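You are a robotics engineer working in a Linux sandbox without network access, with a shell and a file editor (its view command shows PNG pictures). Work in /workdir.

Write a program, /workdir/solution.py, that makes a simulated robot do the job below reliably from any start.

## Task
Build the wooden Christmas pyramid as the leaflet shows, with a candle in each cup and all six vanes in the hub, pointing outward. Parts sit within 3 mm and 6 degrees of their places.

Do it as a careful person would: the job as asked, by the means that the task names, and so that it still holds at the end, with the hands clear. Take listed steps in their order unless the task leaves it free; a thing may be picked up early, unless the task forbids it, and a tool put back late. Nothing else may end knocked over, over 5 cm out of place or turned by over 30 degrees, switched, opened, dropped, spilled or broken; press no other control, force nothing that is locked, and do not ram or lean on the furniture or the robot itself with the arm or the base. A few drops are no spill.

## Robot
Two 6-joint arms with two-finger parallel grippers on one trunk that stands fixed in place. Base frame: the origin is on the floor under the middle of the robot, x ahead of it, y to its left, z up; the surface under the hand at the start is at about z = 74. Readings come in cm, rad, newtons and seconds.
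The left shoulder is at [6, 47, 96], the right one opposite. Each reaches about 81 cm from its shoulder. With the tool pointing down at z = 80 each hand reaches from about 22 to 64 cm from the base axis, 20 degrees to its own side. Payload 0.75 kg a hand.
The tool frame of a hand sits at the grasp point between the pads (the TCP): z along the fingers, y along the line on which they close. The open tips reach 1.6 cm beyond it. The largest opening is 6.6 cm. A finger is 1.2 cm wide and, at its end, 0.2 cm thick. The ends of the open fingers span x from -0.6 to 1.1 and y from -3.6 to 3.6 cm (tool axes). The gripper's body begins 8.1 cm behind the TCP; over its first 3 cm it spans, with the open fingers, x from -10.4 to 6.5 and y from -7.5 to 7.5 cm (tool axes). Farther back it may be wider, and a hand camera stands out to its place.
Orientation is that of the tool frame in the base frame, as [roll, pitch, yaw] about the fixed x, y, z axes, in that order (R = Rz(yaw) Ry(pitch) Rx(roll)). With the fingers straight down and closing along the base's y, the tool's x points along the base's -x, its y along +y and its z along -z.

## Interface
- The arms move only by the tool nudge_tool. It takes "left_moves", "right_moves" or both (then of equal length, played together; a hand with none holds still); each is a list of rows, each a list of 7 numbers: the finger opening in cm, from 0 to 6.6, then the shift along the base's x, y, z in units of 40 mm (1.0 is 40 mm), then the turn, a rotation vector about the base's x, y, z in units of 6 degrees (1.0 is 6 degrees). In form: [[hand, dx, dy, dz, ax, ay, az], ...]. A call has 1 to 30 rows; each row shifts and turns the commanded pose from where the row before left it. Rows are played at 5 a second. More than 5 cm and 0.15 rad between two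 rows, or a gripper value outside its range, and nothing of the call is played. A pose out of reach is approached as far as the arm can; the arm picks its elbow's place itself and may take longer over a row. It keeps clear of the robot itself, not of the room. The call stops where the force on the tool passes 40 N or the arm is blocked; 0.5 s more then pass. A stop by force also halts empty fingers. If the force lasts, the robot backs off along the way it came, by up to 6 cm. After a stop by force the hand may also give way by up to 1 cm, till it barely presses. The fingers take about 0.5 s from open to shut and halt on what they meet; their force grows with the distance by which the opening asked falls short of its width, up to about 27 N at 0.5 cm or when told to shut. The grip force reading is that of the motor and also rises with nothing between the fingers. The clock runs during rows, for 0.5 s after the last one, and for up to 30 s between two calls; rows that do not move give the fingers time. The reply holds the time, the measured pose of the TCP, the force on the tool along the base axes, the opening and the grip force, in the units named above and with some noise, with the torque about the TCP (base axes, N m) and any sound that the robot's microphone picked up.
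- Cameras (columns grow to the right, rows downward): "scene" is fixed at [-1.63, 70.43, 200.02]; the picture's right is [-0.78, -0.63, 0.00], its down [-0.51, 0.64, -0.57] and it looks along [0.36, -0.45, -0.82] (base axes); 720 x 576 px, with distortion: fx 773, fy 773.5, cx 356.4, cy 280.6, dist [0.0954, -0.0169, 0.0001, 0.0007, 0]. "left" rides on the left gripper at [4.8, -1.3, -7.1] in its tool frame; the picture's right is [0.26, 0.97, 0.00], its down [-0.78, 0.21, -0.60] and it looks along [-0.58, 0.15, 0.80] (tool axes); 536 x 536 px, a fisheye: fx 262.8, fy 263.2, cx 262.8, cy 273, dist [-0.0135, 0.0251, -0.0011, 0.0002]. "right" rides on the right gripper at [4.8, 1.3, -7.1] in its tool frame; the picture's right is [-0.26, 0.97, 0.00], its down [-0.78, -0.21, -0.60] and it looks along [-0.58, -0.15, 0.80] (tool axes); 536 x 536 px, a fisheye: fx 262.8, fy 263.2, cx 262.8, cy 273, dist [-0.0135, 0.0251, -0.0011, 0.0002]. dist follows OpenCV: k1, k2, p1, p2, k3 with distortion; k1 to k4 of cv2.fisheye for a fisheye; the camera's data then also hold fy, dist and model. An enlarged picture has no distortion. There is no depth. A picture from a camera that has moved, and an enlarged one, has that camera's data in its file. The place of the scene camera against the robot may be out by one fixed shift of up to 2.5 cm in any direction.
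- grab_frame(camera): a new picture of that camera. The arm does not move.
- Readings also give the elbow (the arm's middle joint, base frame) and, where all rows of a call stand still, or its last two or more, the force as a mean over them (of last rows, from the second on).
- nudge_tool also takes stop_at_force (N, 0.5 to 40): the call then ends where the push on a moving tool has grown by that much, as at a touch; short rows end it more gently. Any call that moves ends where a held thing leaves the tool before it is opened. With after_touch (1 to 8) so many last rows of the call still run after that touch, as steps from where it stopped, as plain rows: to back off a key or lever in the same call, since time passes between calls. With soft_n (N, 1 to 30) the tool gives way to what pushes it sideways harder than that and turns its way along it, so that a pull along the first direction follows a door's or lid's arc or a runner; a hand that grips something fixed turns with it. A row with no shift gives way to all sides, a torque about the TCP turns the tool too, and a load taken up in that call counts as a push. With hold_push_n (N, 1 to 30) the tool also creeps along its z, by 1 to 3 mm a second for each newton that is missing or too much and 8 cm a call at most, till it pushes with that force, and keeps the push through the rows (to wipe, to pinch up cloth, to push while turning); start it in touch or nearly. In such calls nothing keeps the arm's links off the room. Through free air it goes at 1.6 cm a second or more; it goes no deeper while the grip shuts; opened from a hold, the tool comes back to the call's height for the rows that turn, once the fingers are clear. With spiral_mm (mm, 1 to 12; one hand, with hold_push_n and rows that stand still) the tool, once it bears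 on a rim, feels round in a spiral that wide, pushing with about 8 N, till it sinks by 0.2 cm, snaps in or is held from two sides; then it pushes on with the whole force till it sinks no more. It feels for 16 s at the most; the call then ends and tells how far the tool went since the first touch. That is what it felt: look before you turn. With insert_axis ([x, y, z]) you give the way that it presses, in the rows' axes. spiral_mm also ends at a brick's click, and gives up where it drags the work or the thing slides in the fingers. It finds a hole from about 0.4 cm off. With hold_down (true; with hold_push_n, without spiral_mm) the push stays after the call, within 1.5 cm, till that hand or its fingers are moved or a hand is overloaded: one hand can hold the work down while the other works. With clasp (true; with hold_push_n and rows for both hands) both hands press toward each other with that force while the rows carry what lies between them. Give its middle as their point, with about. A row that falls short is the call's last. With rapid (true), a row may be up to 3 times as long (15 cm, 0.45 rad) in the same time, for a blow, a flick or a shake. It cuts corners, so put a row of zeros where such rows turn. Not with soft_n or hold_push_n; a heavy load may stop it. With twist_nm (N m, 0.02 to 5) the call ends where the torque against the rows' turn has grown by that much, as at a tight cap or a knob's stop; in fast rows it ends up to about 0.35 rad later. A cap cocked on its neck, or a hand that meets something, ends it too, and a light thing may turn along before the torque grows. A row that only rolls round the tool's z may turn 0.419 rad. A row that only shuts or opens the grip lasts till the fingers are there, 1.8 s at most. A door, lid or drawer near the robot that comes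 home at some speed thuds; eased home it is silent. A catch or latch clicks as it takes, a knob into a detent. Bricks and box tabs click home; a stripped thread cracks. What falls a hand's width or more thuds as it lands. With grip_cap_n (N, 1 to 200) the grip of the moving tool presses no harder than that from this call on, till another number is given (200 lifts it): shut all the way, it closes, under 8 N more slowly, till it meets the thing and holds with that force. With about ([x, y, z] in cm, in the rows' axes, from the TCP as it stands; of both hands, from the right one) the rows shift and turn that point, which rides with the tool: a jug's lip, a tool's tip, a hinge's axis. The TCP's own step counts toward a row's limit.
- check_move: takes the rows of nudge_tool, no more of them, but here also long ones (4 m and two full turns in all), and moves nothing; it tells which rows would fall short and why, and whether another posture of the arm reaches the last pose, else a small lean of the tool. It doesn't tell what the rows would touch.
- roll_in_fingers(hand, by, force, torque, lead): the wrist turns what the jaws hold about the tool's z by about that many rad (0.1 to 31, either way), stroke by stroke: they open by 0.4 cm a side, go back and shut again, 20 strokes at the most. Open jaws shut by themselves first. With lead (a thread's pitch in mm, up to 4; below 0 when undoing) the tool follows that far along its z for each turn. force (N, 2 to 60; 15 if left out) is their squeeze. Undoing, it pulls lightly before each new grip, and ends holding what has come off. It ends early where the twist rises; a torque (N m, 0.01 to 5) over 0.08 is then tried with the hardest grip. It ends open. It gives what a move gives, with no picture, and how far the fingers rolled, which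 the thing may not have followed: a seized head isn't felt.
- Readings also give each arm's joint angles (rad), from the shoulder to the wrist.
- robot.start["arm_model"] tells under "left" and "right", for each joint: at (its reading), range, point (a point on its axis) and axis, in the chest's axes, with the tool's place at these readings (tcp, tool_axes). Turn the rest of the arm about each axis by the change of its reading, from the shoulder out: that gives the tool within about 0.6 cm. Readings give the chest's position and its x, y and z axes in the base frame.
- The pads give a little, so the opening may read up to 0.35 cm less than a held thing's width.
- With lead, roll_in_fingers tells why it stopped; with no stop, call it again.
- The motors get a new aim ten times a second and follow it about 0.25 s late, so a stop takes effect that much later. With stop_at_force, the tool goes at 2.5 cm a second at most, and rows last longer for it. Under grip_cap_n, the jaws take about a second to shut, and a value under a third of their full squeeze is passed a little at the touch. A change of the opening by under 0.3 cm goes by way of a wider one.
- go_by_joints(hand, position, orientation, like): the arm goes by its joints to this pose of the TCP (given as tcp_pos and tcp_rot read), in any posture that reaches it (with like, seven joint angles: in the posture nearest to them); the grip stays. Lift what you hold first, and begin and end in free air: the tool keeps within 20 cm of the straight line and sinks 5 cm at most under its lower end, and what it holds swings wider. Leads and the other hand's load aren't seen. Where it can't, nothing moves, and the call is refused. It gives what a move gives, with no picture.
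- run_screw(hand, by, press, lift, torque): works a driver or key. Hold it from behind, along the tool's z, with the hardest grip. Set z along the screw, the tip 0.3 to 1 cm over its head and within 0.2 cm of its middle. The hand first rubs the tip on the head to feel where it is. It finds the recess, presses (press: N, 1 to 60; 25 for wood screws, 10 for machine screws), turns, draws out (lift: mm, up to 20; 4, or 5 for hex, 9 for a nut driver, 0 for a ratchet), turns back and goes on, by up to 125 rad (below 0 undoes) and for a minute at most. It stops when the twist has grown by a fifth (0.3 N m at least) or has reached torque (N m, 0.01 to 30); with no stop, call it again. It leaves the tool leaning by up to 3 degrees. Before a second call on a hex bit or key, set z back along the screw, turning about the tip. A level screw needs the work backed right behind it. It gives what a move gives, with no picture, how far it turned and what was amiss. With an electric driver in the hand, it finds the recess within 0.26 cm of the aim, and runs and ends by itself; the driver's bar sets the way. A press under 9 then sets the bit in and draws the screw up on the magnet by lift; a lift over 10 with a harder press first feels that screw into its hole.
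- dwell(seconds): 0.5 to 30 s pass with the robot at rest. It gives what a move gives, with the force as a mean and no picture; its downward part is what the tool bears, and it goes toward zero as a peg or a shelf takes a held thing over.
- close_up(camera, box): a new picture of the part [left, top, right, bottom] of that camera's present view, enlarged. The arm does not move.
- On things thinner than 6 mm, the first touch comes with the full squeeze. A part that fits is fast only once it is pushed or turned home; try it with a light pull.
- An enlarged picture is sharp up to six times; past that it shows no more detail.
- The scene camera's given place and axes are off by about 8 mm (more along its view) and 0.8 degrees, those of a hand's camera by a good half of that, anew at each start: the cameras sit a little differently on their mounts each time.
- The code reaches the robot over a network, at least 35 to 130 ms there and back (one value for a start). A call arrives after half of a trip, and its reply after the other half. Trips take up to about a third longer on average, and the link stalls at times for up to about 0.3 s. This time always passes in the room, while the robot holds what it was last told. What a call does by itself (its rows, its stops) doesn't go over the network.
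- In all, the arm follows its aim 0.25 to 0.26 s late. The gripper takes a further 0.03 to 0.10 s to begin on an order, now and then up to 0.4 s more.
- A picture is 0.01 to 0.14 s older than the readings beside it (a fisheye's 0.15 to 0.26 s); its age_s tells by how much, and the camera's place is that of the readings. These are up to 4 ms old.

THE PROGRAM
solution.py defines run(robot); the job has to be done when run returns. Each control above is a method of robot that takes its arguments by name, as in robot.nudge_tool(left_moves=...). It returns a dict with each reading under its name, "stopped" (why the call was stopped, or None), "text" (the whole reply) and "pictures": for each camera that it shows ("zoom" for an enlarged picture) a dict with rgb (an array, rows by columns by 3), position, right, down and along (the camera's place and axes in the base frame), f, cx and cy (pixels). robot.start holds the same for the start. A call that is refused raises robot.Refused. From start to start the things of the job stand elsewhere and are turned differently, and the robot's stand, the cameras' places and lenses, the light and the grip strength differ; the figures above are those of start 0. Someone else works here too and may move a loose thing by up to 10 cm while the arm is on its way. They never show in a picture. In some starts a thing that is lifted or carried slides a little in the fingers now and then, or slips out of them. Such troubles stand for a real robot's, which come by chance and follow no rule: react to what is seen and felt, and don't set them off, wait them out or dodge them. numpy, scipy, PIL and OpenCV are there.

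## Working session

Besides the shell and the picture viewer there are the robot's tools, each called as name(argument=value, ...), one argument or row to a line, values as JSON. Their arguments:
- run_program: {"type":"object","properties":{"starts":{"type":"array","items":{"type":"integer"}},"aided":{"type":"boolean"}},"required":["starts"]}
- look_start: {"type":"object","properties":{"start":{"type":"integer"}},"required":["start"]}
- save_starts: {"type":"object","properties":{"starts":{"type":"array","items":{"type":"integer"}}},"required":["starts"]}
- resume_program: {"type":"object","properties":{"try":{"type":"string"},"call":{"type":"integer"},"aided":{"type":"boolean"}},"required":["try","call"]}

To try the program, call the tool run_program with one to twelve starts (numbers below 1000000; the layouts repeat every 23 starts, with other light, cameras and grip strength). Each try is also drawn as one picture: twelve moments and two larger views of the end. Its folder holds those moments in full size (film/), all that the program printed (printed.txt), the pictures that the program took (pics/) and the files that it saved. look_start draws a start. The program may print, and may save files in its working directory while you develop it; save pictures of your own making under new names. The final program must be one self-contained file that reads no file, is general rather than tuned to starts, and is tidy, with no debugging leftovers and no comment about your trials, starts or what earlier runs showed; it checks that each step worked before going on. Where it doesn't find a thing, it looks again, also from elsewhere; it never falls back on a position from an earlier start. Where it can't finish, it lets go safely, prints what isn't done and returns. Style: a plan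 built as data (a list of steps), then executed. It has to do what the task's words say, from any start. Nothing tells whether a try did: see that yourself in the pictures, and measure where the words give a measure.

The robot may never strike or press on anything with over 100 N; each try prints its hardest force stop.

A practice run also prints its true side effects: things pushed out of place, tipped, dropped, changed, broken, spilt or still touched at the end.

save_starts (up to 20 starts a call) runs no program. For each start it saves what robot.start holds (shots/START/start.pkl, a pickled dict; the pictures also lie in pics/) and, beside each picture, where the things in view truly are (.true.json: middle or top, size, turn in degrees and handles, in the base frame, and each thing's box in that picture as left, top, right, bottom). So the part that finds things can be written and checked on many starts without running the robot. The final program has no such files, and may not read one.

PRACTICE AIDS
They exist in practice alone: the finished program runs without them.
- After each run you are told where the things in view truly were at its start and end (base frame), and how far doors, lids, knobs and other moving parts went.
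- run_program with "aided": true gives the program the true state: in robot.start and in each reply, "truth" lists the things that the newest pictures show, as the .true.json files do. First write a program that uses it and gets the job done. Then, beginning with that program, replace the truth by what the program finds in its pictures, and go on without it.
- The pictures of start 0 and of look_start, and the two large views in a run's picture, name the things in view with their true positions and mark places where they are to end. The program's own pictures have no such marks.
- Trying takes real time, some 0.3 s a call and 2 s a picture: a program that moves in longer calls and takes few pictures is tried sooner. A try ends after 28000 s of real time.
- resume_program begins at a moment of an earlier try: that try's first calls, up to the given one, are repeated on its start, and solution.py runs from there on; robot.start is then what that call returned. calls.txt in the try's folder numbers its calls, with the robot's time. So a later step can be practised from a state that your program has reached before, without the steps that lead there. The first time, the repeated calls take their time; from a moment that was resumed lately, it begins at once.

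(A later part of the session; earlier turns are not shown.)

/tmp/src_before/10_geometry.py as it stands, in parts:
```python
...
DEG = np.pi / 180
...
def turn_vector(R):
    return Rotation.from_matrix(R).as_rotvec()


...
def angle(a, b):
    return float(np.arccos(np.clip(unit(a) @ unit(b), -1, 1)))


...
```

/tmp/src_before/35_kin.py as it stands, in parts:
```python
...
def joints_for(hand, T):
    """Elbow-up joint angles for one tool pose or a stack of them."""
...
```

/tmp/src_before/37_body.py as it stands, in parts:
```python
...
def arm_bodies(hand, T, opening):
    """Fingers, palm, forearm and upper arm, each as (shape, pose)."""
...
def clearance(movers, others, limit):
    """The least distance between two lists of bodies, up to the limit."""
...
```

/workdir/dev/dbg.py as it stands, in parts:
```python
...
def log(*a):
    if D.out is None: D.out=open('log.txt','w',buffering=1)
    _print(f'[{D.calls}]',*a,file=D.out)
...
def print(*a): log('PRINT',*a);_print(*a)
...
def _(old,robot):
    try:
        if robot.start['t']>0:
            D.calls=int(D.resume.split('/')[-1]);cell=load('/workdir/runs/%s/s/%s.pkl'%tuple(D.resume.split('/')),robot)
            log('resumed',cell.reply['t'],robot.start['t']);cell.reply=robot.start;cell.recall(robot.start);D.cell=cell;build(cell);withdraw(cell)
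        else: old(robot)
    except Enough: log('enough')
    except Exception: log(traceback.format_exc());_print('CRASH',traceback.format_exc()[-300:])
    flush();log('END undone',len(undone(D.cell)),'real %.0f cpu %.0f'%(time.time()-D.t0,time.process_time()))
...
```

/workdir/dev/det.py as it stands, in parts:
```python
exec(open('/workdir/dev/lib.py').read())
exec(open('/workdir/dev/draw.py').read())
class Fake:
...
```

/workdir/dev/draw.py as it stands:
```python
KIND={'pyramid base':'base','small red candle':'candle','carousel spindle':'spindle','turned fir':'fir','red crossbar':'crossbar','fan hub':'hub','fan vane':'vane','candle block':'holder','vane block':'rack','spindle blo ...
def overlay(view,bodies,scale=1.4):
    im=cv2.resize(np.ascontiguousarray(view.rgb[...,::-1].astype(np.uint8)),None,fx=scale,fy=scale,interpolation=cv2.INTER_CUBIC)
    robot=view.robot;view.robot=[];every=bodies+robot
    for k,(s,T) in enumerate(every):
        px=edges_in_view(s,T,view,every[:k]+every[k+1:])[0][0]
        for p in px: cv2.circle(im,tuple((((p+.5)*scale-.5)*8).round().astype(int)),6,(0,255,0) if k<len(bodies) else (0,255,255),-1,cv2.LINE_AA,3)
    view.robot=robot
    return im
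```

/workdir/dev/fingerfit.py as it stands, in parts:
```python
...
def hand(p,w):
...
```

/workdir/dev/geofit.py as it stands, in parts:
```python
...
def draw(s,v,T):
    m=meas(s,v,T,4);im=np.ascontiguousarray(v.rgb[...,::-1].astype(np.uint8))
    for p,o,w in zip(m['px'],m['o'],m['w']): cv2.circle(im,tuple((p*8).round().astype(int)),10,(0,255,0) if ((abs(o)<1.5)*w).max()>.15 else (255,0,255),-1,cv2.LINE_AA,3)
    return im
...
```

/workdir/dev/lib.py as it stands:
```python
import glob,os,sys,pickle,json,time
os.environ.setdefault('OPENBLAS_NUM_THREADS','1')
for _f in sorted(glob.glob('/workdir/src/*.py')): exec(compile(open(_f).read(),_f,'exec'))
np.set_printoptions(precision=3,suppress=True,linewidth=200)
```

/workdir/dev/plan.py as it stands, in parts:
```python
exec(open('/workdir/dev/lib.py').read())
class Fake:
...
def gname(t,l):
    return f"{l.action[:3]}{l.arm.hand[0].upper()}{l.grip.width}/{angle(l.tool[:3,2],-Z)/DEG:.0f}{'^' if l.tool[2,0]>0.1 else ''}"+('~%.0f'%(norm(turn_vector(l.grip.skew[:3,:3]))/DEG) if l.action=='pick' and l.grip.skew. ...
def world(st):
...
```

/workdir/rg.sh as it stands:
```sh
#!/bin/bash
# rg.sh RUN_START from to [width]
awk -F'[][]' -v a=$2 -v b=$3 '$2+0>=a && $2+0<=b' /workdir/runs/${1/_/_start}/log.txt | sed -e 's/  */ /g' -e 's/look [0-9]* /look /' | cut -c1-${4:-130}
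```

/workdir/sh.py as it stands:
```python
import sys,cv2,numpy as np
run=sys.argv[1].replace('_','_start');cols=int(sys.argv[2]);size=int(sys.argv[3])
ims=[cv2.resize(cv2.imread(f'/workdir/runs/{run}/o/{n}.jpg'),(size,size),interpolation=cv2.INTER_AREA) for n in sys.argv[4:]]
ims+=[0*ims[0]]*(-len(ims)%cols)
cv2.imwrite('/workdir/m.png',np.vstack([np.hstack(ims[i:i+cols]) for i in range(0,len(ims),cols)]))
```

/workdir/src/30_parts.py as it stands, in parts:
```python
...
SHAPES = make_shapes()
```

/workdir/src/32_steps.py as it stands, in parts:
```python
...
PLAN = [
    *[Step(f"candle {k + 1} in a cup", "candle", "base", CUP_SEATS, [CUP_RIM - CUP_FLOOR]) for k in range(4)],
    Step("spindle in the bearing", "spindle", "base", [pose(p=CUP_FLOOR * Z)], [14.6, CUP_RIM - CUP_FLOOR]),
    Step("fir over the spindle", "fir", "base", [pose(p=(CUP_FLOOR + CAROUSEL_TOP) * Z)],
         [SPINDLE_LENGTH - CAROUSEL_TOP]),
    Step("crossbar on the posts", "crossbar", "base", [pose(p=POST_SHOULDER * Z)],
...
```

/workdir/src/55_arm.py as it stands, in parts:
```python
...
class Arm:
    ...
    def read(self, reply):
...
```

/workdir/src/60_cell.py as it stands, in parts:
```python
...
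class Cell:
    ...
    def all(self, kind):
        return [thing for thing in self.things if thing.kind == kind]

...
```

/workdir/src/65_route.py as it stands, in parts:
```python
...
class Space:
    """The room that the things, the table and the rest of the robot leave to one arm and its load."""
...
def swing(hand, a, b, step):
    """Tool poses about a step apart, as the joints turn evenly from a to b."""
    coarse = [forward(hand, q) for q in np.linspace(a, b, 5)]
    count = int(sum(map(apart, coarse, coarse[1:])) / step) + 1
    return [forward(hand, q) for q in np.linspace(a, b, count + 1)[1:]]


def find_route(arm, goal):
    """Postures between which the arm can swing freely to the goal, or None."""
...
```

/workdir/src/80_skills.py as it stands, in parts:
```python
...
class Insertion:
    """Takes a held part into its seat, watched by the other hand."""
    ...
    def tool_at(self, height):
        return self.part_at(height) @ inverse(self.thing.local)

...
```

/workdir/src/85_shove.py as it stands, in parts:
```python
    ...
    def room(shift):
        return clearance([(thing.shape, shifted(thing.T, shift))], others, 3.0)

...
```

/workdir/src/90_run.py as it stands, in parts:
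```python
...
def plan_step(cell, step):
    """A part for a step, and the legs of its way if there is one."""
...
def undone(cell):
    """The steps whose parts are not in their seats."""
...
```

run_program(
  starts=[2,19,22,1,5,9,13,17],
  aided=true,
)

```text
start 2: the program ran to its end; ended at 182 s after 88 calls; force stops 0; side effects: none; picture: runs/022_start2/film.png
truly, at the start (base frame, cm): pyramid base middle [57.2, 16.5, 83.0], turned -87.0 degrees; small red candle middle [41.2, 44.8, 78.1], turned -81.0 degrees; small red candle middle [41.9, 40.8, 78.1], turned -81.0 degrees; small red candle middle [42.5, 36.9, 78.1], turned -81.0 degrees; small red candle middle [43.1, 32.9, 78.1], turned -81.0 degrees; carousel spindle middle [55.9, 59.5, 83.4], turned -160.0 degrees; turned fir middle [60.1, 36.7, 78.0], turned -21.0 degrees; red crossbar middle [75.9, 36.8, 74.6], turned -91.0 degrees; fan hub middle [68.2, -13.3, 76.6], turned -43.0 degrees; fan vane middle [36.6, -15.3, 75.0], turned -100.0 degrees; fan vane middle [52.0, -1.0, 75.0], turned -51.0 degrees; fan vane middle [38.6, 13.2, 75.0], turned 95.0 degrees; fan vane middle [52.5, -33.1, 75.0], turned -124.0 degrees; fan vane middle [54.3, -14.0, 75.0], turned -97.0 degrees; fan vane middle [45.8, -23.8, 76.6], turned 0.0 degrees; vane block middle [41.6, -11.3, 75.3], turned -90.0 degrees
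truly, at the end (base frame, cm): pyramid base middle [57.2, 16.5, 83.0], turned -87.0 degrees; small red candle middle [50.8, 42.7, 74.7], turned 161.0 degrees; small red candle middle [41.9, 40.8, 78.1], turned -81.0 degrees; small red candle middle [42.5, 36.8, 78.1], turned -81.0 degrees; small red candle middle [43.1, 32.9, 78.1], turned -81.0 degrees; carousel spindle middle [55.9, 59.5, 83.4], turned -160.0 degrees; turned fir middle [60.1, 36.7, 78.0], turned -21.0 degrees; red crossbar middle [75.9, 36.8, 74.6], turned -91.0 degrees; fan hub middle [68.2, -13.3, 76.6], turned -43.0 degrees; fan vane middle [36.6, -15.3, 75.0], turned -100.0 degrees; fan vane middle [52.0, -1.0, 75.0], turned -51.0 degrees; fan vane middle [38.6, 13.2, 75.0], turned 95.0 degrees; fan vane middle [52.5, -33.1, 75.0], turned -124.0 degrees; fan vane middle [54.3, -14.0, 75.0], turned -97.0 degrees; fan vane middle [45.8, -23.8, 76.6], turned 0.0 degrees; candle block middle [42.2, 38.8, 75.0], turned -81.0 degrees
Setback: no free way for the left arm
Setback: no free way for the left arm
Setback: no free way for the left arm
Setback: no free way for the left arm
Setback: no free way for the left arm
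Setback: no free way for the left arm
Setback: no free way for the left arm
Setback: no free way for the left arm
Setback: no free way for the left arm
Setback: no free way for the left arm
Setback: no free way for the left arm
Setback: no free way for the left arm
Not done: candle 1 in a cup, candle 2 in a cup, candle 3 in a cup, candle 4 in a cup, spindle in the bearing, fir over the spindle, crossbar on the posts, hub on the spindle, vane 1 in the hub, vane 2 in the hub, vane 3 in the hub, vane 4 in the hub, vane 5 in the hub, vane 6 in the hub

start 19: the program ran to its end; ended at 210 s after 114 calls; force stops 0; side effects: none; picture: runs/022_start19/film.png
truly, at the start (base frame, cm): pyramid base middle [56.5, 1.6, 83.0], turned -114.0 degrees; small red candle middle [34.4, 27.4, 78.1], turned -92.0 degrees; small red candle middle [34.3, 23.4, 78.1], turned -92.0 degrees; small red candle middle [34.2, 19.4, 78.1], turned -92.0 degrees; small red candle middle [34.1, 15.4, 78.1], turned -92.0 degrees; carousel spindle middle [65.5, 34.7, 83.4], turned -60.0 degrees; turned fir middle [36.1, 7.4, 78.0], turned -179.0 degrees; red crossbar middle [44.7, 30.4, 74.6], turned -83.0 degrees; fan hub middle [57.0, -20.6, 76.6], turned 88.0 degrees; fan vane middle [32.1, -7.0, 75.0], turned 152.0 degrees; fan vane middle [41.2, -21.5, 76.6], turned 0.0 degrees; fan vane middle [47.0, -33.2, 75.0], turned 53.0 degrees; fan vane middle [66.4, -32.1, 75.0], turned 111.0 degrees; fan vane middle [30.1, -24.8, 75.0], turned 81.0 degrees; fan vane middle [44.7, -48.0, 75.0], turned -168.0 degrees; candle block middle [34.2, 21.4, 75.0], turned -92.0 degrees
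truly, at the end (base frame, cm): pyramid base middle [56.5, 1.6, 83.0], turned -114.0 degrees; small red candle middle [34.4, 27.4, 78.1], turned -92.0 degrees; small red candle middle [34.3, 23.4, 78.1], turned -92.0 degrees; small red candle middle [34.2, 19.4, 78.1], turned -92.0 degrees; small red candle middle [55.3, 45.8, 74.7], turned 107.0 degrees; carousel spindle middle [65.5, 34.7, 83.4], turned -60.0 degrees; turned fir middle [36.1, 7.4, 78.0], turned -179.0 degrees; red crossbar middle [44.7, 30.4, 74.6], turned -83.0 degrees; fan hub middle [57.0, -20.6, 76.6], turned 88.0 degrees; fan vane middle [32.1, -7.0, 75.0], turned 152.0 degrees; fan vane middle [41.2, -21.5, 76.6], turned 0.0 degrees; fan vane middle [47.0, -33.2, 75.0], turned 53.0 degrees; fan vane middle [66.4, -32.1, 75.0], turned 111.0 degrees; fan vane middle [30.1, -24.8, 75.0], turned 81.0 degrees; fan vane middle [44.7, -48.0, 75.0], turned -168.0 degrees; vane block middle [37.0, -29.0, 75.3], turned -90.0 degrees
Setback: no free way for the left arm
Setback: no free way for the left arm
Setback: no free way for the left arm
Setback: no free way for the left arm
Setback: no free way for the left arm
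Setback: no free way for the left arm
Setback: no free way for the left arm
Setback: no free way for the left arm
Setback: no free way for the left arm
Setback: no free way for the left arm
Setback: no free way for the left arm
Not done: candle 1 in a cup, candle 2 in a cup, candle 3 in a cup, candle 4 in a cup, spindle in the bearing, fir over the spindle, crossbar on the posts, hub on the spindle, vane 1 in the hub, vane 2 in the hub, vane 3 in the hub, vane 4 in the hub, vane 5 in the hub, vane 6 in the hub

start 22: the program ran to its end; ended at 1959 s after 1210 calls; force stops 0; side effects: none; picture: runs/022_start22/film.png
truly, at the start (base frame, cm): pyramid base middle [51.4, 0.7, 83.0], turned -93.0 degrees; small red candle middle [33.3, 27.8, 78.1], turned -95.0 degrees; small red candle middle [32.9, 23.8, 78.1], turned -95.0 degrees; small red candle middle [32.6, 19.9, 78.1], turned -95.0 degrees; small red candle middle [32.2, 15.9, 78.1], turned -95.0 degrees; carousel spindle middle [47.0, 20.4, 83.9], turned -72.0 degrees; turned fir middle [41.5, 42.7, 78.0], turned 41.0 degrees; red crossbar middle [66.5, 22.6, 74.6], turned 86.0 degrees; fan hub middle [62.7, -29.6, 76.6], turned 7.0 degrees; fan vane middle [32.7, -46.7, 75.0], turned -93.0 degrees; fan vane middle [34.1, -9.5, 75.0], turned -139.0 degrees; fan vane middle [31.2, 4.6, 75.0], turned 76.0 degrees; fan vane middle [62.9, -17.8, 75.0], turned -21.0 degrees; fan vane middle [41.2, -36.5, 76.6], turned 0.0 degrees; fan vane middle [54.3, -44.0, 75.0], turned 144.0 degrees; vane block middle [37.0, -29.0, 75.3], turned -90.0 degrees
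truly, at the end (base frame, cm): pyramid base middle [51.4, 0.7, 83.0], turned -93.0 degrees; small red candle middle [57.6, -6.1, 79.8], turned 131.0 degrees; small red candle middle [58.2, 6.8, 79.8], turned 101.0 degrees; small red candle middle [45.2, 7.5, 79.8], turned -138.0 degrees; small red candle middle [44.6, -5.5, 79.8], turned 179.0 degrees; carousel spindle middle [51.4, 0.7, 86.1], turned -142.0 degrees; turned fir middle [51.5, 0.7, 82.6], turned 144.0 degrees; red crossbar middle [51.4, 0.6, 91.1], turned 87.0 degrees; fan hub middle [51.4, 0.8, 95.8], turned 155.0 degrees; fan vane middle [44.5, 3.8, 95.5], turned 157.0 degrees; fan vane middle [57.6, 5.1, 95.5], turned 35.0 degrees; fan vane middle [58.2, -2.5, 95.5], turned -25.0 degrees; fan vane middle [52.0, -6.8, 95.5], turned -85.0 degrees; fan vane middle [50.7, 8.3, 95.5], turned 95.0 degrees; fan vane middle [45.2, -3.6, 95.5], turned -145.0 degrees; vane block middle [37.1, -29.0, 75.3], turned -90.0 degrees
Setback: the crossbar does not sit right
Setback: the crossbar is not where it was
The pyramid is built.

start 1: the program ran to its end; ended at 233 s after 115 calls; force stops 0; side effects: none; picture: runs/022_start1/film.png
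truly, at the start (base frame, cm): pyramid base middle [52.9, 11.3, 83.0], turned -167.0 degrees; small red candle middle [32.8, 41.7, 78.1], turned -74.0 degrees; small red candle middle [33.9, 37.8, 78.1], turned -74.0 degrees; small red candle middle [35.0, 34.0, 78.1], turned -74.0 degrees; small red candle middle [36.1, 30.1, 78.1], turned -74.0 degrees; carousel spindle middle [50.3, 43.9, 84.4], turned -89.0 degrees; turned fir middle [63.3, 30.7, 78.0], turned -76.0 degrees; red crossbar middle [67.5, 45.6, 74.6], turned -149.0 degrees; fan hub middle [64.5, -9.1, 76.6], turned -3.0 degrees; fan vane middle [46.8, -11.7, 75.0], turned 90.0 degrees; fan vane middle [34.2, 18.9, 75.0], turned -110.0 degrees; fan vane middle [32.7, -32.8, 75.0], turned -101.0 degrees; fan vane middle [35.8, -6.6, 76.0], turned -96.0 degrees; fan vane middle [57.1, -21.1, 75.0], turned -178.0 degrees; fan vane middle [43.2, -34.5, 75.3], turned 85.0 degrees; candle block middle [34.5, 35.9, 75.0], turned -74.0 degrees
truly, at the end (base frame, cm): pyramid base middle [52.9, 11.3, 83.0], turned -167.0 degrees; small red candle middle [32.9, 41.6, 78.1], turned -74.0 degrees; small red candle middle [49.5, 31.0, 74.7], turned -11.0 degrees; small red candle middle [35.0, 34.0, 78.1], turned -74.0 degrees; small red candle middle [36.1, 30.1, 78.1], turned -74.0 degrees; carousel spindle middle [50.3, 43.9, 84.4], turned -89.0 degrees; turned fir middle [63.3, 30.7, 78.0], turned -76.0 degrees; red crossbar middle [67.5, 45.6, 74.6], turned -149.0 degrees; fan hub middle [64.5, -9.1, 76.6], turned -3.0 degrees; fan vane middle [46.8, -11.7, 75.0], turned 90.0 degrees; fan vane middle [34.2, 18.9, 75.0], turned -110.0 degrees; fan vane middle [32.7, -32.8, 75.0], turned -101.0 degrees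; fan vane middle [35.8, -6.6, 76.0], turned -96.0 degrees; fan vane middle [57.1, -21.1, 75.0], turned -178.0 degrees; fan vane middle [43.2, -34.5, 75.3], turned 85.0 degrees; candle block middle [34.5, 35.9, 75.0], turned -74.0 degrees
Setback: no free way for the left arm
Setback: no free way for the left arm
Setback: no free way for the left arm
Setback: no free way for the left arm
Setback: no free way for the left arm
Setback: no free way for the left arm
Setback: no free way for the left arm
Setback: no free way for the left arm
Setback: no free way for the left arm
Setback: no free way for the left arm
Setback: no free way for the left arm
Not done: candle 1 in a cup, candle 2 in a cup, candle 3 in a cup, candle 4 in a cup, spindle in the bearing, fir over the spindle, crossbar on the posts, hub on the spindle, vane 1 in the hub, vane 2 in the hub, vane 3 in the hub, vane 4 in the hub, vane 5 in the hub, vane 6 in the hub

start 5: the program ran to its end; ended at 1961 s after 1337 calls; force stops 0; side effects: none; picture: runs/022_start5/film.png
truly, at the start (base frame, cm): pyramid base middle [54.5, 0.4, 83.0], turned 19.0 degrees; small red candle middle [34.6, 28.9, 78.1], turned -84.0 degrees; small red candle middle [35.0, 25.0, 78.1], turned -84.0 degrees; small red candle middle [35.4, 21.0, 78.1], turned -84.0 degrees; small red candle middle [35.9, 17.0, 78.1], turned -84.0 degrees; carousel spindle middle [49.2, 41.6, 83.9], turned 66.0 degrees; turned fir middle [55.5, 20.8, 78.0], turned 65.0 degrees; red crossbar middle [70.9, 22.7, 74.6], turned -8.0 degrees; fan hub middle [46.5, -22.9, 76.6], turned 96.0 degrees; fan vane middle [33.3, -4.3, 75.0], turned 46.0 degrees; fan vane middle [59.8, -32.2, 75.0], turned -105.0 degrees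; fan vane middle [31.6, -40.2, 75.0], turned -112.0 degrees; fan vane middle [41.2, -31.5, 76.6], turned 0.0 degrees; fan vane middle [31.1, -26.7, 75.0], turned 75.0 degrees; fan vane middle [57.7, -42.9, 75.0], turned -23.0 degrees; candle block middle [35.2, 23.0, 75.0], turned -84.0 degrees
truly, at the end (base frame, cm): pyramid base middle [54.6, 0.4, 83.0], turned 19.0 degrees; small red candle middle [58.6, 8.7, 79.8], turned 8.0 degrees; small red candle middle [62.9, -3.6, 79.8], turned -148.0 degrees; small red candle middle [46.3, 4.4, 79.8], turned -41.0 degrees; small red candle middle [50.6, -7.9, 79.8], turned -40.0 degrees; carousel spindle middle [54.5, 0.4, 86.1], turned 136.0 degrees; turned fir middle [54.6, 0.4, 82.6], turned 121.0 degrees; red crossbar middle [54.6, 0.4, 91.1], turned -161.0 degrees; fan hub middle [54.5, 0.4, 95.8], turned -43.0 degrees; fan vane middle [56.2, 7.8, 95.5], turned 77.0 degrees; fan vane middle [60.1, -4.7, 95.5], turned -43.0 degrees; fan vane middle [47.3, -1.8, 95.5], turned -163.0 degrees; fan vane middle [49.0, 5.6, 95.5], turned 137.0 degrees; fan vane middle [52.9, -7.0, 95.5], turned -102.0 degrees; fan vane middle [61.8, 2.7, 95.5], turned 17.0 degrees; vane block middle [37.3, -28.9, 75.3], turned -89.0 degrees
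The pyramid is built.

start 9: the program ran to its end; ended at 2199 s after 1378 calls; force stops 0; side effects: none; picture: runs/022_start9/film.png
truly, at the start (base frame, cm): pyramid base middle [54.2, -1.1, 83.0], turned 174.0 degrees; small red candle middle [33.9, 25.2, 78.1], turned -84.0 degrees; small red candle middle [34.3, 21.2, 78.1], turned -84.0 degrees; small red candle middle [34.8, 17.3, 78.1], turned -84.0 degrees; small red candle middle [35.2, 13.3, 78.1], turned -84.0 degrees; carousel spindle middle [47.8, 43.6, 83.9], turned 152.0 degrees; turned fir middle [32.7, 34.2, 78.0], turned -80.0 degrees; red crossbar middle [69.9, 21.2, 74.6], turned -103.0 degrees; fan hub middle [62.8, -20.8, 76.6], turned -88.0 degrees; fan vane middle [34.3, 1.9, 75.0], turned 137.0 degrees; fan vane middle [49.8, -21.1, 75.0], turned 102.0 degrees; fan vane middle [56.6, -48.7, 75.0], turned -13.0 degrees; fan vane middle [63.5, -36.1, 75.0], turned -51.0 degrees; fan vane middle [39.8, -31.9, 76.6], turned 10.0 degrees; fan vane middle [40.7, -36.8, 76.6], turned 10.0 degrees; vane block middle [34.3, -25.3, 75.3], turned -80.0 degrees
truly, at the end (base frame, cm): pyramid base middle [54.2, -1.2, 83.0], turned 173.0 degrees; small red candle middle [60.0, -8.3, 79.8], turned -139.0 degrees; small red candle middle [61.5, 4.5, 79.8], turned 68.0 degrees; small red candle middle [48.5, 6.1, 79.8], turned -127.0 degrees; small red candle middle [47.1, -6.8, 79.8], turned -22.0 degrees; carousel spindle middle [54.2, -1.2, 86.1], turned -153.0 degrees; turned fir middle [54.3, -1.2, 82.6], turned 23.0 degrees; red crossbar middle [54.3, -1.2, 91.1], turned 173.0 degrees; fan hub middle [54.2, -1.2, 95.8], turned 68.0 degrees; fan vane middle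 [57.0, 5.8, 95.5], turned 68.0 degrees; fan vane middle [49.5, 4.8, 95.5], turned 128.0 degrees; fan vane middle [58.9, -7.1, 95.5], turned -52.0 degrees; fan vane middle [61.7, -0.1, 95.5], turned 8.0 degrees; fan vane middle [46.7, -2.2, 95.5], turned -172.0 degrees; fan vane middle [51.5, -8.3, 95.5], turned -110.0 degrees; vane block middle [34.5, -25.2, 75.3], turned -79.0 degrees
Setback: the fir is not where it was
Setback: the right arm stopped: stopped in row 2 (right hand): the held thing left the tool; the commanded pose is now the measured one
Setback: the right arm stopped: stopped in row 2 (right hand): the held thing left the tool; the commanded pose is now the measured one
Setback: the right arm stopped: stopped in row 1 (right hand): the held thing left the tool; the commanded pose is now the measured one
Setback: the right arm stopped: stopped in row 2 (right hand): the held thing left the tool; the commanded pose is now the measured one
Setback: the right arm stopped: stopped in row 2 (right hand): the held thing left the tool; the commanded pose is now the measured one
The pyramid is built.

start 13: the program ran to its end; ended at 225 s after 104 calls; force stops 0; side effects: pyr candle1 is still touched; picture: runs/022_start13/film.png
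truly, at the start (base frame, cm): pyramid base middle [55.5, -1.4, 83.0], turned 106.0 degrees; small red candle middle [33.7, 28.2, 78.1], turned -83.0 degrees; small red candle middle [34.1, 24.2, 78.1], turned -83.0 degrees; small red candle middle [34.6, 20.2, 78.1], turned -83.0 degrees; small red candle middle [35.0, 16.2, 78.1], turned -83.0 degrees; carousel spindle middle [65.6, 33.2, 83.4], turned -29.0 degrees; turned fir middle [36.7, -2.7, 78.0], turned 6.0 degrees; red crossbar middle [62.3, 16.8, 74.6], turned 10.0 degrees; fan hub middle [63.1, -25.6, 76.6], turned 24.0 degrees; fan vane middle [47.0, -27.7, 75.0], turned 75.0 degrees; fan vane middle [35.4, -17.5, 75.0], turned 59.0 degrees; fan vane middle [40.0, -57.2, 75.0], turned -162.0 degrees; fan vane middle [64.3, -38.4, 75.0], turned -46.0 degrees; fan vane middle [46.2, -44.1, 75.0], turned 80.0 degrees; fan vane middle [54.1, -41.1, 75.0], turned -93.0 degrees; vane block middle [37.1, -32.3, 75.3], turned -99.0 degrees
truly, at the end (base frame, cm): pyramid base middle [55.5, -1.4, 83.0], turned 106.0 degrees; small red candle middle [33.7, 28.2, 78.1], turned -83.0 degrees; small red candle middle [41.2, -8.7, 81.6], turned 147.0 degrees; small red candle middle [34.6, 20.2, 78.1], turned -83.0 degrees; carousel spindle middle [65.6, 33.2, 83.4], turned -29.0 degrees; turned fir middle [36.7, -2.7, 78.0], turned 6.0 degrees; red crossbar middle [62.3, 16.8, 74.6], turned 10.0 degrees; fan hub middle [63.1, -25.6, 76.6], turned 24.0 degrees; fan vane middle [47.0, -27.7, 75.0], turned 75.0 degrees; fan vane middle [35.4, -17.5, 75.0], turned 59.0 degrees; fan vane middle [40.0, -57.2, 75.0], turned -162.0 degrees; fan vane middle [64.3, -38.4, 75.0], turned -46.0 degrees; fan vane middle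 [46.2, -44.1, 75.0], turned 80.0 degrees; fan vane middle [54.1, -41.1, 75.0], turned -93.0 degrees; vane block middle [37.1, -32.3, 75.3], turned -99.0 degrees; candle block middle [34.3, 22.2, 75.0], turned -83.0 degrees
Setback: no free way for the right arm
Setback: no free way for the right arm
Setback: no free way for the right arm
Setback: no free way for the right arm
Setback: no free way for the right arm
Setback: no free way for the right arm
Setback: no free way for the right arm
Setback: no free way for the right arm
Setback: no free way for the right arm
Setback: no free way for the right arm
Setback: no free way for the right arm
CRASH d(*a)
         ~~~^^^^
  File "solution.py", line 1818, in put_aside
    set_down(Leg("lay", arm, thing.grip, min(options, key=lambda option: option[0])[1], None), thing)
                                         ~~~^^^^^^^^^^^^^^^^^^^^^^^^^^^^^^^^^^^^^^^
ValueError: min() iterable argument is empty

start 17: the program ran to its end; ended at 203 s after 95 calls; force stops 0; side effects: none; picture: runs/022_start17/film.png
truly, at the start (base frame, cm): pyramid base middle [59.5, 6.6, 83.0], turned 89.0 degrees; small red candle middle [39.5, 41.6, 78.1], turned -86.0 degrees; small red candle middle [39.8, 37.6, 78.1], turned -86.0 degrees; small red candle middle [40.1, 33.7, 78.1], turned -86.0 degrees; small red candle middle [40.4, 29.7, 78.1], turned -86.0 degrees; carousel spindle middle [50.5, 35.0, 84.4], turned -98.0 degrees; turned fir middle [58.2, 23.2, 78.0], turned -99.0 degrees; red crossbar middle [66.7, 34.4, 74.6], turned -89.0 degrees; fan hub middle [63.0, -12.2, 76.6], turned 170.0 degrees; fan vane middle [49.2, -12.6, 76.6], turned -3.0 degrees; fan vane middle [51.7, -22.2, 75.0],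 turned -10.0 degrees; fan vane middle [38.0, -18.1, 75.0], turned -101.0 degrees; fan vane middle [72.8, -29.6, 75.0], turned 169.0 degrees; fan vane middle [38.1, 6.5, 75.0], turned 51.0 degrees; fan vane middle [47.7, -47.2, 75.0], turned -128.0 degrees; candle block middle [39.9, 35.6, 75.0], turned -86.0 degrees
truly, at the end (base frame, cm): pyramid base middle [59.5, 6.6, 83.0], turned 89.0 degrees; small red candle middle [40.0, -6.6, 74.7], turned 9.0 degrees; small red candle middle [39.8, 37.6, 78.1], turned -86.0 degrees; small red candle middle [40.1, 33.7, 78.1], turned -86.0 degrees; small red candle middle [40.4, 29.7, 78.1], turned -86.0 degrees; carousel spindle middle [50.5, 35.0, 84.4], turned -98.0 degrees; turned fir middle [58.2, 23.2, 78.0], turned -99.0 degrees; red crossbar middle [66.7, 34.4, 74.6], turned -89.0 degrees; fan hub middle [63.0, -12.2, 76.6], turned 170.0 degrees; fan vane middle [49.2, -12.6, 76.6], turned -3.0 degrees; fan vane middle [51.7, -22.2, 75.0], turned -10.0 degrees; fan vane middle [38.0, -18.1, 75.0], turned -101.0 degrees; fan vane middle [72.8, -29.6, 75.0], turned 169.0 degrees; fan vane middle [38.1, 6.5, 75.0], turned 51.0 degrees; fan vane middle [47.7, -47.2, 75.0], turned -128.0 degrees; candle block middle [39.9, 35.6, 75.0], turned -86.0 degrees
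Setback: no free way for the left arm
Setback: no free way for the left arm
Setback: no free way for the left arm
Setback: no free way for the left arm
Setback: no free way for the left arm
Setback: no free way for the left arm
Setback: no free way for the left arm
Setback: no free way for the left arm
Setback: no free way for the left arm
Setback: no free way for the left arm
Setback: no free way for the left arm
Setback: no free way for the left arm
Not done: candle 1 in a cup, candle 2 in a cup, candle 3 in a cup, candle 4 in a cup, spindle in the bearing, fir over the spindle, crossbar on the posts, hub on the spindle, vane 1 in the hub, vane 2 in the hub, vane 3 in the hub, vane 4 in the hub, vane 5 in the hub, vane 6 in the hub
```

```bash
cd /workdir; cat > lg.sh <<'E'
#!/bin/bash
# lg.sh RUN[_START] [pattern] [width]
for d in /workdir/runs/${1/_/_start}$([[ $1 == *_* ]] || echo '_*'); do echo "## $(basename $d)"; grep -E "${2:-==|PRINT|SOUND|END|Error}" $d/log.txt | sed -e 's/ q \[.*\] t/ t/' -e '/END/!s/ t [0-9.]*\( real.*\)\?$//' -e 's/est \[[^]]*\] tilt [0-9]* //' -e 's/skew 0//' -e 's/PRINT Setback: the/!/' -e 's/stopped: stopped in.*left the tool.*/LEFT TOOL/' -e 's/  */ /g' -e 's/== //' | cut -c1-${3:-130} | paste -sd' ' ; done
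E
./lg.sh 022_9; ./lg.sh 022_22 'PRINT|MOVED|END|SOUND'; ./lg.sh 022_5 'PRINT|MOVED|END|SOUND'; ./lg.sh 022_2 | cut -c1-500; grep "=>" runs/022_start9/log.txt | sed 's/est.*seat//' | paste -sd' '
```

```text
## 022_start9
[0] survey  [40] missing [] [40] pick candle left w 1.4 tilt 46 camup  [58] seat candle left w 1.4 tilt 46 camup  [93] pick candle left w 1.4 tilt 0  [111] lay candle left w 1.4 tilt 1  [126] pick candle left w 1.4 tilt 0  [137] lay candle left w 1.4 tilt 1  [153] pick candle right w 1.4 tilt 30  [170] seat candle right w 1.4 tilt 29  [208] pick candle left w 1.4 tilt 15  [227] seat candle left w 1.4 tilt 14  [263] pick candle right w 1.4 tilt 44  [282] seat candle right w 1.4 tilt 44  [329] pick spindle left w 1.0 tilt 60 camup  [347] seat spindle left w 1.0 tilt 60 camup  [407] pick fir left w 2.6 tilt 60 camup  [414] MOVED fir [32.7, 34.2, 78.0] [33.2, 37.2, 75.8] hands [37. 38. 83.] [ 27. -47. 106.] [416] ! fir is not where it was [416] look_for fir [429] missing [] [429] pick fir left w 2.6 tilt 31 camup  [441] seat fir left w 2.6 tilt 70  [480] rake crossbar [495] MOVED crossbar [69.9, 21.2, 74.6] [63.1, 24.7, 74.6] hands [66. 23. 76.] [ 27. -47. 106.] [496] look_for crossbar [511] missing [] [511] pick crossbar left w 2.6 tilt 30 camup skew 25 [526] pass crossbar left w 2.6 tilt 54 camup skew 25 [551] seat crossbar right w 2.6 tilt 72  [603] pick hub right w 2.2 tilt 42  [621] seat hub right w 2.2 tilt 42  [657] pick vane right w 0.26 tilt 46  [674] pass vane right w 0.26 tilt 41  [698] seat vane left w 1.2 tilt 30  [734] turn_hub hub -53 [750] pick vane right w 0.26 tilt 24 skew 22 [771] pass vane right w 0.26 tilt 85 camup skew 22 [797] seat vane left w 1.2 tilt 31  [850] pick vane left w 0.26 tilt 47  [870] pass vane left w 0.26 tilt 61 camup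  [895] seat vane right w 1.2 tilt 30  [931] turn_hub hub 75 [946] turn_hub hub 46 [957] pick vane right w 0.26 tilt 25 skew 44 [972] ! right arm LEFT TOOL [975] pick vane right w 0.26 tilt 6 skew 44 [987] ! right arm LEFT TOOL [990] pick vane right w 1.2 tilt 1  [1007] lay vane right w 1.2 tilt 44  [1024] pick vane right w 0.26 tilt 46 camup  [1036] pass vane right w 0.26 tilt 68  [1061] seat vane left w 1.2 tilt 38  [1095] turn_hub hub 75 [1108] pick vane right w 1.2 tilt 22 camup  [1125] lay vane right w 1.2 tilt 44 camup  [1127] ! right arm LEFT TOOL [1128] look_for vane [1144] missing [] [1144] pick vane right w 0.26 tilt 27 skew 22 [1165] pass vane right w 0.26 tilt 87 camup skew 22 [1190] seat vane left w 1.2 tilt 36  [1229] turn_hub hub 70 [1246] pick vane right w 0.26 tilt 45 camup skew 44 [1266] ! right arm LEFT TOOL [1269] pick vane right w 0.26 tilt 5 skew 44 [1279] ! right arm LEFT TOOL [1282] pick vane right w 0.26 tilt 22 camup skew 62 [1299] pass vane right w 0.26 tilt 63 skew 62 [1326] seat vane left w 1.2 tilt 38  [1365] inspect  [1377] withdraw  [1378] PRINT The pyramid is built. [1378] END undone 0 real 2095 cpu 191
## 022_start22
[436] MOVED crossbar [66.5, 22.6, 74.6] [67.1, 22.0, 74.6] hands [66. 25. 76.] [ 27. -47. 106.] [439] MOVED crossbar [67.1, 22.0, 74.6] [67.7, 22.1, 74.6] hands [66. 25. 76.] [ 27. -47. 106.] [1178] ! crossbar does not sit right [1178] ! crossbar is not where it was [1210] PRINT The pyramid is built. [1210] END undone 0 real 1876 cpu 116
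## 022_start5
[1337] PRINT The pyramid is built. [1337] END undone 0 real 1980 cpu 98
## 022_start2
[0] survey  [40] missing [] [40] pick candle left w 1.4 tilt 75  [57] seat candle left w 1.4 tilt 74  [57] PRINT Setback: no free way for the left arm [58] seat candle left w 1.4 tilt 74  [58] PRINT Setback: no free way for the left arm [59] seat candle left w 1.4 tilt 74  [59] PRINT Setback: no free way for the left arm [60] seat candle left w 1.4 tilt 74  [60] PRINT Setback: no free way for the left arm [61] seat candle left w 1.4 tilt 74  [61] PRINT Setback: no free way for the left arm [62] 
[1377]   => True fir  err [-0.38  0.51  0.21] tilt 0.1 [1377]   => True crossbar  err [-0.35  0.64  0.03] tilt 2.2 [1377]   => True spindle  err [-0.06  0.01 -0.03] tilt 0.1 [1377]   => True candle  err [-0.19 -0.16 -0.35] tilt 0.0 [1377]   => True candle  err [-0.05 -0.31 -0.34] tilt 0.1 [1377]   => True candle  err [-0.08 -0.08 -0.73] tilt 0.1 [1377]   => True candle  err [-0.46  0.11 -0.62] tilt 0.1 [1377]   => True hub  err [0.5  0.42 0.85] tilt 0.3 [1377]   => True vane  err [0.62 0.04 0.77] tilt 2.1 yaw 2.0 [1377]   => True vane  err [0.48 0.12 0.66] tilt 2.1 yaw -0.2 [1377]   => True vane  err [ 0.32 -0.86  1.52] tilt 2.1 yaw -0.0 [1377]   => True vane  err [0.29 0.16 0.44] tilt 1.8 yaw 1.5 [1377]   => True vane  err [ 0.33 -0.07  0.68] tilt 1.6 yaw -0.6 [1377]   => True vane  err [ 0.13 -0.63  0.86] tilt 2.2 yaw 0.9
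```

```bash
cd /workdir; ./rg.sh 022_9 407 416 200; sed -n '408,416p' runs/022_start9/calls.txt | paste -sd' '; ./rg.sh 022_9 962 975 120;  ./rg.sh 022_9 1120 1127 120; ./rg.sh 022_22 1168 1178 170 | grep -v '=>'; ls runs/022_start9/o | awk '$1+0>=406 && $1+0<=425' | paste -sd' '; grep "seat candle" runs/022_start{2,19,1,13,17}/log.txt -m1 | cut -c1-150
```

```text
[407] look r bas:79/0.1mm/0.1d spi:89/0.6mm/0.1d
[407] -> spindle est [54.13 -1.38 86.08] tilt 0 TRUE [54.3, -1.2, 86.1] yaw 171.0 tilt 0 seat err [-0.45 -0.01 -0.07] tilt 0.2
[407] == pick fir left w 2.6 tilt 60 camup skew 0 q [0.02 0.69 1.84 0.61 1.54 0.39] t 574.9 real 666 cpu 29
[411] look l fir:90/0.7mm/0.1d
[413] look l bas:76/0.7mm/0.1d fir:79/0.2mm/0.0d hol:88/1.4mm/0.1d sta:100/0.1mm/0.0d van:48/0.5mm/0.1d
[414] == MOVED fir [32.7, 34.2, 78.0] [33.2, 37.2, 75.8] hands [37. 38. 83.] [ 27. -47. 106.]
[416] look l fir:1/0.0mm/0.0d
[416] -> fir est [32.77 34.19 78. ] tilt 0 TRUE [33.2, 37.2, 75.8] yaw -33.0 tilt 100
[416] PRINT Setback: the fir is not where it was
[416] == look_for fir t 591.9
408 580.8 s nudge_tool 409 585.5 s nudge_tool 410 586.5 s dwell 411 586.6 s close_up 412 587.7 s dwell 413 587.8 s grab_frame 414 590.8 s nudge_tool 415 591.9 s dwell 416 592.0 s close_up
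[962] look r bas:69/0.8mm/0.1d lea:100/0.2mm/0.0d fir:69/0.3mm/0.0d cro:92/0.8mm/0.2d spi:92/0.2mm/0.0d rac:73/0.9mm/0.1
[965] look r van:98/0.2mm/0.1d
[968] look r van:97/0.2mm/0.0d
[969] went [ -3.3 9.8 -19.6] miss [ 0.3 -0.3 0.3] F [-6. -2.7 2.1]
[970] went [0.5 1. 2.2] miss [-0.2 -1.3 -1.9] F [-4.6 -1. -0.7]
[971] went [ 0.1 -0.9 0.7] miss [-0.2 -0.4 -0.6] F [ 7. 3.1 -0.2]
[972] STOPPED stopped in row 2 (right hand): the held thing left the tool; the commanded pose is now the measured one
[972] -> vane est [ 49.67 -21.3 75.09] tilt 76 TRUE [49.9, -20.9, 75.2] yaw 113.0 tilt 84
[972] PRINT Setback: the right arm stopped: stopped in row 2 (right hand): the held thing left the tool; the commanded p
[974] jaws r 1.29 1.29 moved [2.26 0.31 2.79] [ 4. 2.7 -2.8]
[975] == pick vane right w 0.26 tilt 6 skew 44 q [0.53 0.79 1.33 0.11 1.02 1.83] t 1526.2 real 1602 cpu 145
[1120] went [ -6.7 -2.3 -21.1] miss [-0.5 0.7 1.1] F [ 0.8 -0.6 1.8]
[1121] settle 1 [0.6 0.27 0.54]
[1122] jaws r 0 1.11 moved [0.64 0.71 1.07] [ 3.7 1.3 -0.2]
[1125] look r van:97/0.4mm/0.4d
[1125] -> vane est [ 39.92 -31.81 80.28] tilt 1 TRUE [40.1, -31.7, 80.3] yaw 11.0 tilt 2
[1125] == lay vane right w 1.2 tilt 44 camup skew 0 q [-0.02 0.71 1.75 1.27 0.66 2.4 ] t 1772.6 real 1789 cpu 170
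[1127] STOPPED stopped in row 1 (right hand): the held thing left the tool; the commanded pose is now the measured one
[1127] -> vane est [ 50.78 -33.26 79.58] tilt 36 TRUE [49.5, -30.9, 75.0] yaw 168.0 tilt 76
[1127] PRINT Setback: the right arm stopped: stopped in row 1 (right hand): the held thing left the tool; the commanded 
[1169] look l bas:71/0.9mm/0.5d fir:73/0.4mm/0.0d cro:100/4.0mm/3.0d spi:82/0.2mm/0.1d can:94/0.2mm/0.0d can:94/0.2mm/0.0d can:93/0.2mm/0.0d can:93/0.2mm/0.0d hub:90/0.7m
[1171] look l hub:92/0.3mm/0.3d van:85/0.4mm/0.4d van:83/0.9mm/0.7d van:100/0.7mm/0.8d van:- van:89/0.7mm/0.7d van:82/1.6mm/1.4d
[1176] look r bas:74/0.5mm/0.1d fir:70/0.2mm/0.0d cro:98/2.4mm/4.7d spi:86/0.3mm/0.1d can:93/0.1mm/0.0d can:93/0.2mm/0.0d can:94/0.2mm/0.0d can:94/0.1mm/0.0d hub:91/1.0mm
[1178] look r hub:94/0.9mm/0.2d van:- van:93/0.8mm/1.2d van:92/0.9mm/1.3d van:91/0.9mm/1.0d van:96/0.5mm/0.5d van:84/1.0mm/1.4d
[1178] PRINT Setback: the crossbar does not sit right
[1178] == rake crossbar t 1851.9
[1178] -> True crossbar est [51.89 1.05 90.99] tilt 1 TRUE [51.4, 0.6, 91.1] yaw 87.0 tilt 0
[1178] PRINT Setback: the crossbar is not where it was
[1178] == look_for crossbar t 1851.9
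407.jpg 411.jpg 413.jpg 416.jpg 419.jpg 422.jpg
runs/022_start2/log.txt:[57] == seat candle left w 1.4 tilt 74  skew 0 q [ 0.79  1.07  1.14 -1.8   0.82  2.19] t 101.3 real 126 cpu 13
runs/022_start19/log.txt:[84] == seat candle left w 1.4 tilt 74  skew 0 q [ 0.69  1.05  1.16 -2.49  0.45  2.61] t 142.5 real 187 cpu 17
runs/022_start1/log.txt:[86] == seat candle left w 1.4 tilt 74  skew 0 q [ 0.4   1.1   1.05  1.67  0.91 -2.11] t 161.6 real 221 cpu 37
runs/022_start13/log.txt:[93] == seat candle right w 1.4 tilt 75  skew 0 q [ 0.75  1.06  1.17 -2.23  0.58  2.45] t 178.6 real 231 cpu 34
runs/022_start17/log.txt:[58] == seat candle left w 1.4 tilt 74  skew 0 q [ 0.7   1.04  1.2  -1.96  0.72  2.29] t 115.6 real 155 cpu 25
```

```bash
cd /workdir; cat > dev/ld.py <<'E'
exec(open('/workdir/dev/lib.py').read())
exec(open('/workdir/dev/draw.py').read())
G=globals()
SHARED={**{('s',k):s for k,s in SHAPES.items()},**{('p',st.part,i,j):p for j,st in enumerate(PLAN) for i,p in enumerate(st.places)}}
def load(run,n):
    class U(pickle.Unpickler):
        def persistent_load(s,k): return None if k[0]=='robot' else G[k[1]] if k[0]=='c' else SHARED[k]
    d='/workdir/runs/%s/s/'%run.replace('_','_start');n=max(int(f[:-4]) for f in os.listdir(d) if int(f[:-4])<=n)
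    return U(open(d+f'{n}.pkl','rb')).load()
def moves(run):
    f=open('/workdir/runs/%s/moves.pkl'%run.replace('_','_start'),'rb');M=[]
    while 1:
        try: M.append(pickle.load(f))
        except EOFError: return M
def gname(l):
    return f"{l.action[:3]}{l.arm.hand[0].upper()}{l.grip.width}/{angle(l.tool[:3,2],-Z)/DEG:.0f}{'^' if l.tool[2,0]>0.1 else ''}"+('~%.0f'%(norm(turn_vector(l.grip.skew[:3,:3]))/DEG) if l.action=='pick' and l.grip.skew.trace()<3.99 else '')
E
cat > /tmp/p.py <<'E'
exec(open('/workdir/dev/ld.py').read())
cell=load('022_9',407);fir=cell.all('fir')[0];arm=cell.arms['left']
for m in moves('022_9'):
    if 407<m[0]<416: print(m[0],m[1],m[3],m[4],m[5]-m[4])
c=load('022_9',409);a=c.arms['left'];T0=a.T;print(T0,a.width,a.opening)
c2=load('022_9',414);T1=c2.arms['left'].T;print(T1)
r=find_route(a,T1);print(r)
for T in [T for x,y in zip(r,r[1:]) for T in swing('left',x,y,2)]: print(T[:3,3].round(1),[round(clearance([b],[fir.body],9),1) for b in arm_bodies('left',T,a.opening)])
for run,n in (('022_2',57),('022_1',86),('022_13',93)):
    cell=load(run,n);t,legs=plan_step(cell,undone(cell)[0]);I=Insertion(legs[0],t);a=legs[0].arm;S=Space(a)
    print([(h,joints_for(a.hand,I.tool_at(h)).round(2),round(S.room(I.tool_at(h),a.width,(t.shape,t.local)),1)) for h in (3.5,8,14,20)], [bool(find_route(a,I.tool_at(h))) for h in (3.5,8,14,20)],S.room(a.T,a.width,(t.shape,t.local)))
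E
python3 /tmp/p.py; python3 sh.py 022_9 3 430 411 413 416
```

```text
408 right [ 0.269  0.775  1.576  1.407  1.072 -1.452] [ 0.019 -0.888  2.342 -0.027  1.1   -0.041] [-0.017 -0.005 -0.004  0.015  0.008 -0.017]
409 left [0.527 0.748 1.268 1.244 0.782 1.414] [0.096 0.675 1.614 0.702 1.458 0.668] [-0.004 -0.003 -0.001  0.001  0.003  0.   ]
414 left [0.092 0.672 1.614 0.703 1.461 0.668] [-0.031  0.689  1.716  0.552  1.654  0.398] [-0.001  0.001  0.003 -0.004 -0.005  0.   ]
[[-0.387 -0.794 -0.468 42.623]
 [-0.505  0.607 -0.613 30.64 ]
 [ 0.772 -0.    -0.636 83.467]
 [ 0.     0.     0.     1.   ]] 4.15 4.2
[[-0.386 -0.642 -0.663 36.698]
 [-0.325  0.767 -0.553 37.536]
 [ 0.864  0.002 -0.504 83.016]
 [ 0.     0.     0.     1.   ]]
[array([0.089, 0.675, 1.605, 0.715, 1.469, 0.701]), array([-0.036,  0.694,  1.709,  0.56 ,  1.658,  0.429])]
[41.8 31.7 83.3] [np.float64(7.3), np.float64(5.4), 9, 9, 9]
[41.  32.7 83.1] [np.float64(6.2), np.float64(4.5), 9, 9, 9]
[40.1 33.7 83. ] [np.float64(5.3), np.float64(3.2), 9, 9, 9]
[39.3 34.7 82.9] [np.float64(4.3), np.float64(2.5), 9, 9, 9]
[38.4 35.7 82.9] [np.float64(3.4), np.float64(2.7), 9, 9, 9]
[37.6 36.6 83. ] [np.float64(2.9), np.float64(2.8), 9, 9, 9]
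[36.7 37.5 83. ] [np.float64(2.8), np.float64(2.8), 9, 9, 9]
[(3.5, array([ 0.79,  0.99,  1.17, -1.75,  0.81,  2.12]), np.float64(0.3)), (8, array([ 0.79,  0.89,  1.18, -1.68,  0.79,  2.02]), np.float64(0.2)), (14, array([ 0.79,  0.79,  1.16, -1.56,  0.79,  1.85]), np.float64(1.9)), (20, array([ 0.79,  0.72,  1.09, -1.42,  0.8 ,  1.64]), np.float64(4.4))] [False, False, True, True] 1.9679828778946256
[(3.5, array([ 0.4 ,  1.03,  1.09,  1.64,  0.9 , -2.05]), np.float64(0.4)), (8, array([ 0.4 ,  0.93,  1.1 ,  1.58,  0.9 , -1.96]), np.float64(0.3)), (14, array([ 0.4 ,  0.84,  1.08,  1.48,  0.91, -1.8 ]), np.float64(1.7)), (20, array([ 0.4 ,  0.76,  1.01,  1.37,  0.93, -1.62]), np.float64(4.4))] [False, False, True, True] 1.5916113375204928
[(3.5, array([ 0.75,  0.98,  1.21, -2.17,  0.55,  2.38]), np.float64(0.3)), (8, array([ 0.75,  0.88,  1.23, -2.05,  0.51,  2.25]), np.float64(0.3)), (14, array([ 0.75,  0.78,  1.21, -1.84,  0.47,  2.01]), np.float64(1.6)), (20, array([ 0.75,  0.7 ,  1.15, -1.55,  0.45,  1.68]), np.float64(4.2))] [False, False, True, True] 1.6406892368314088
```

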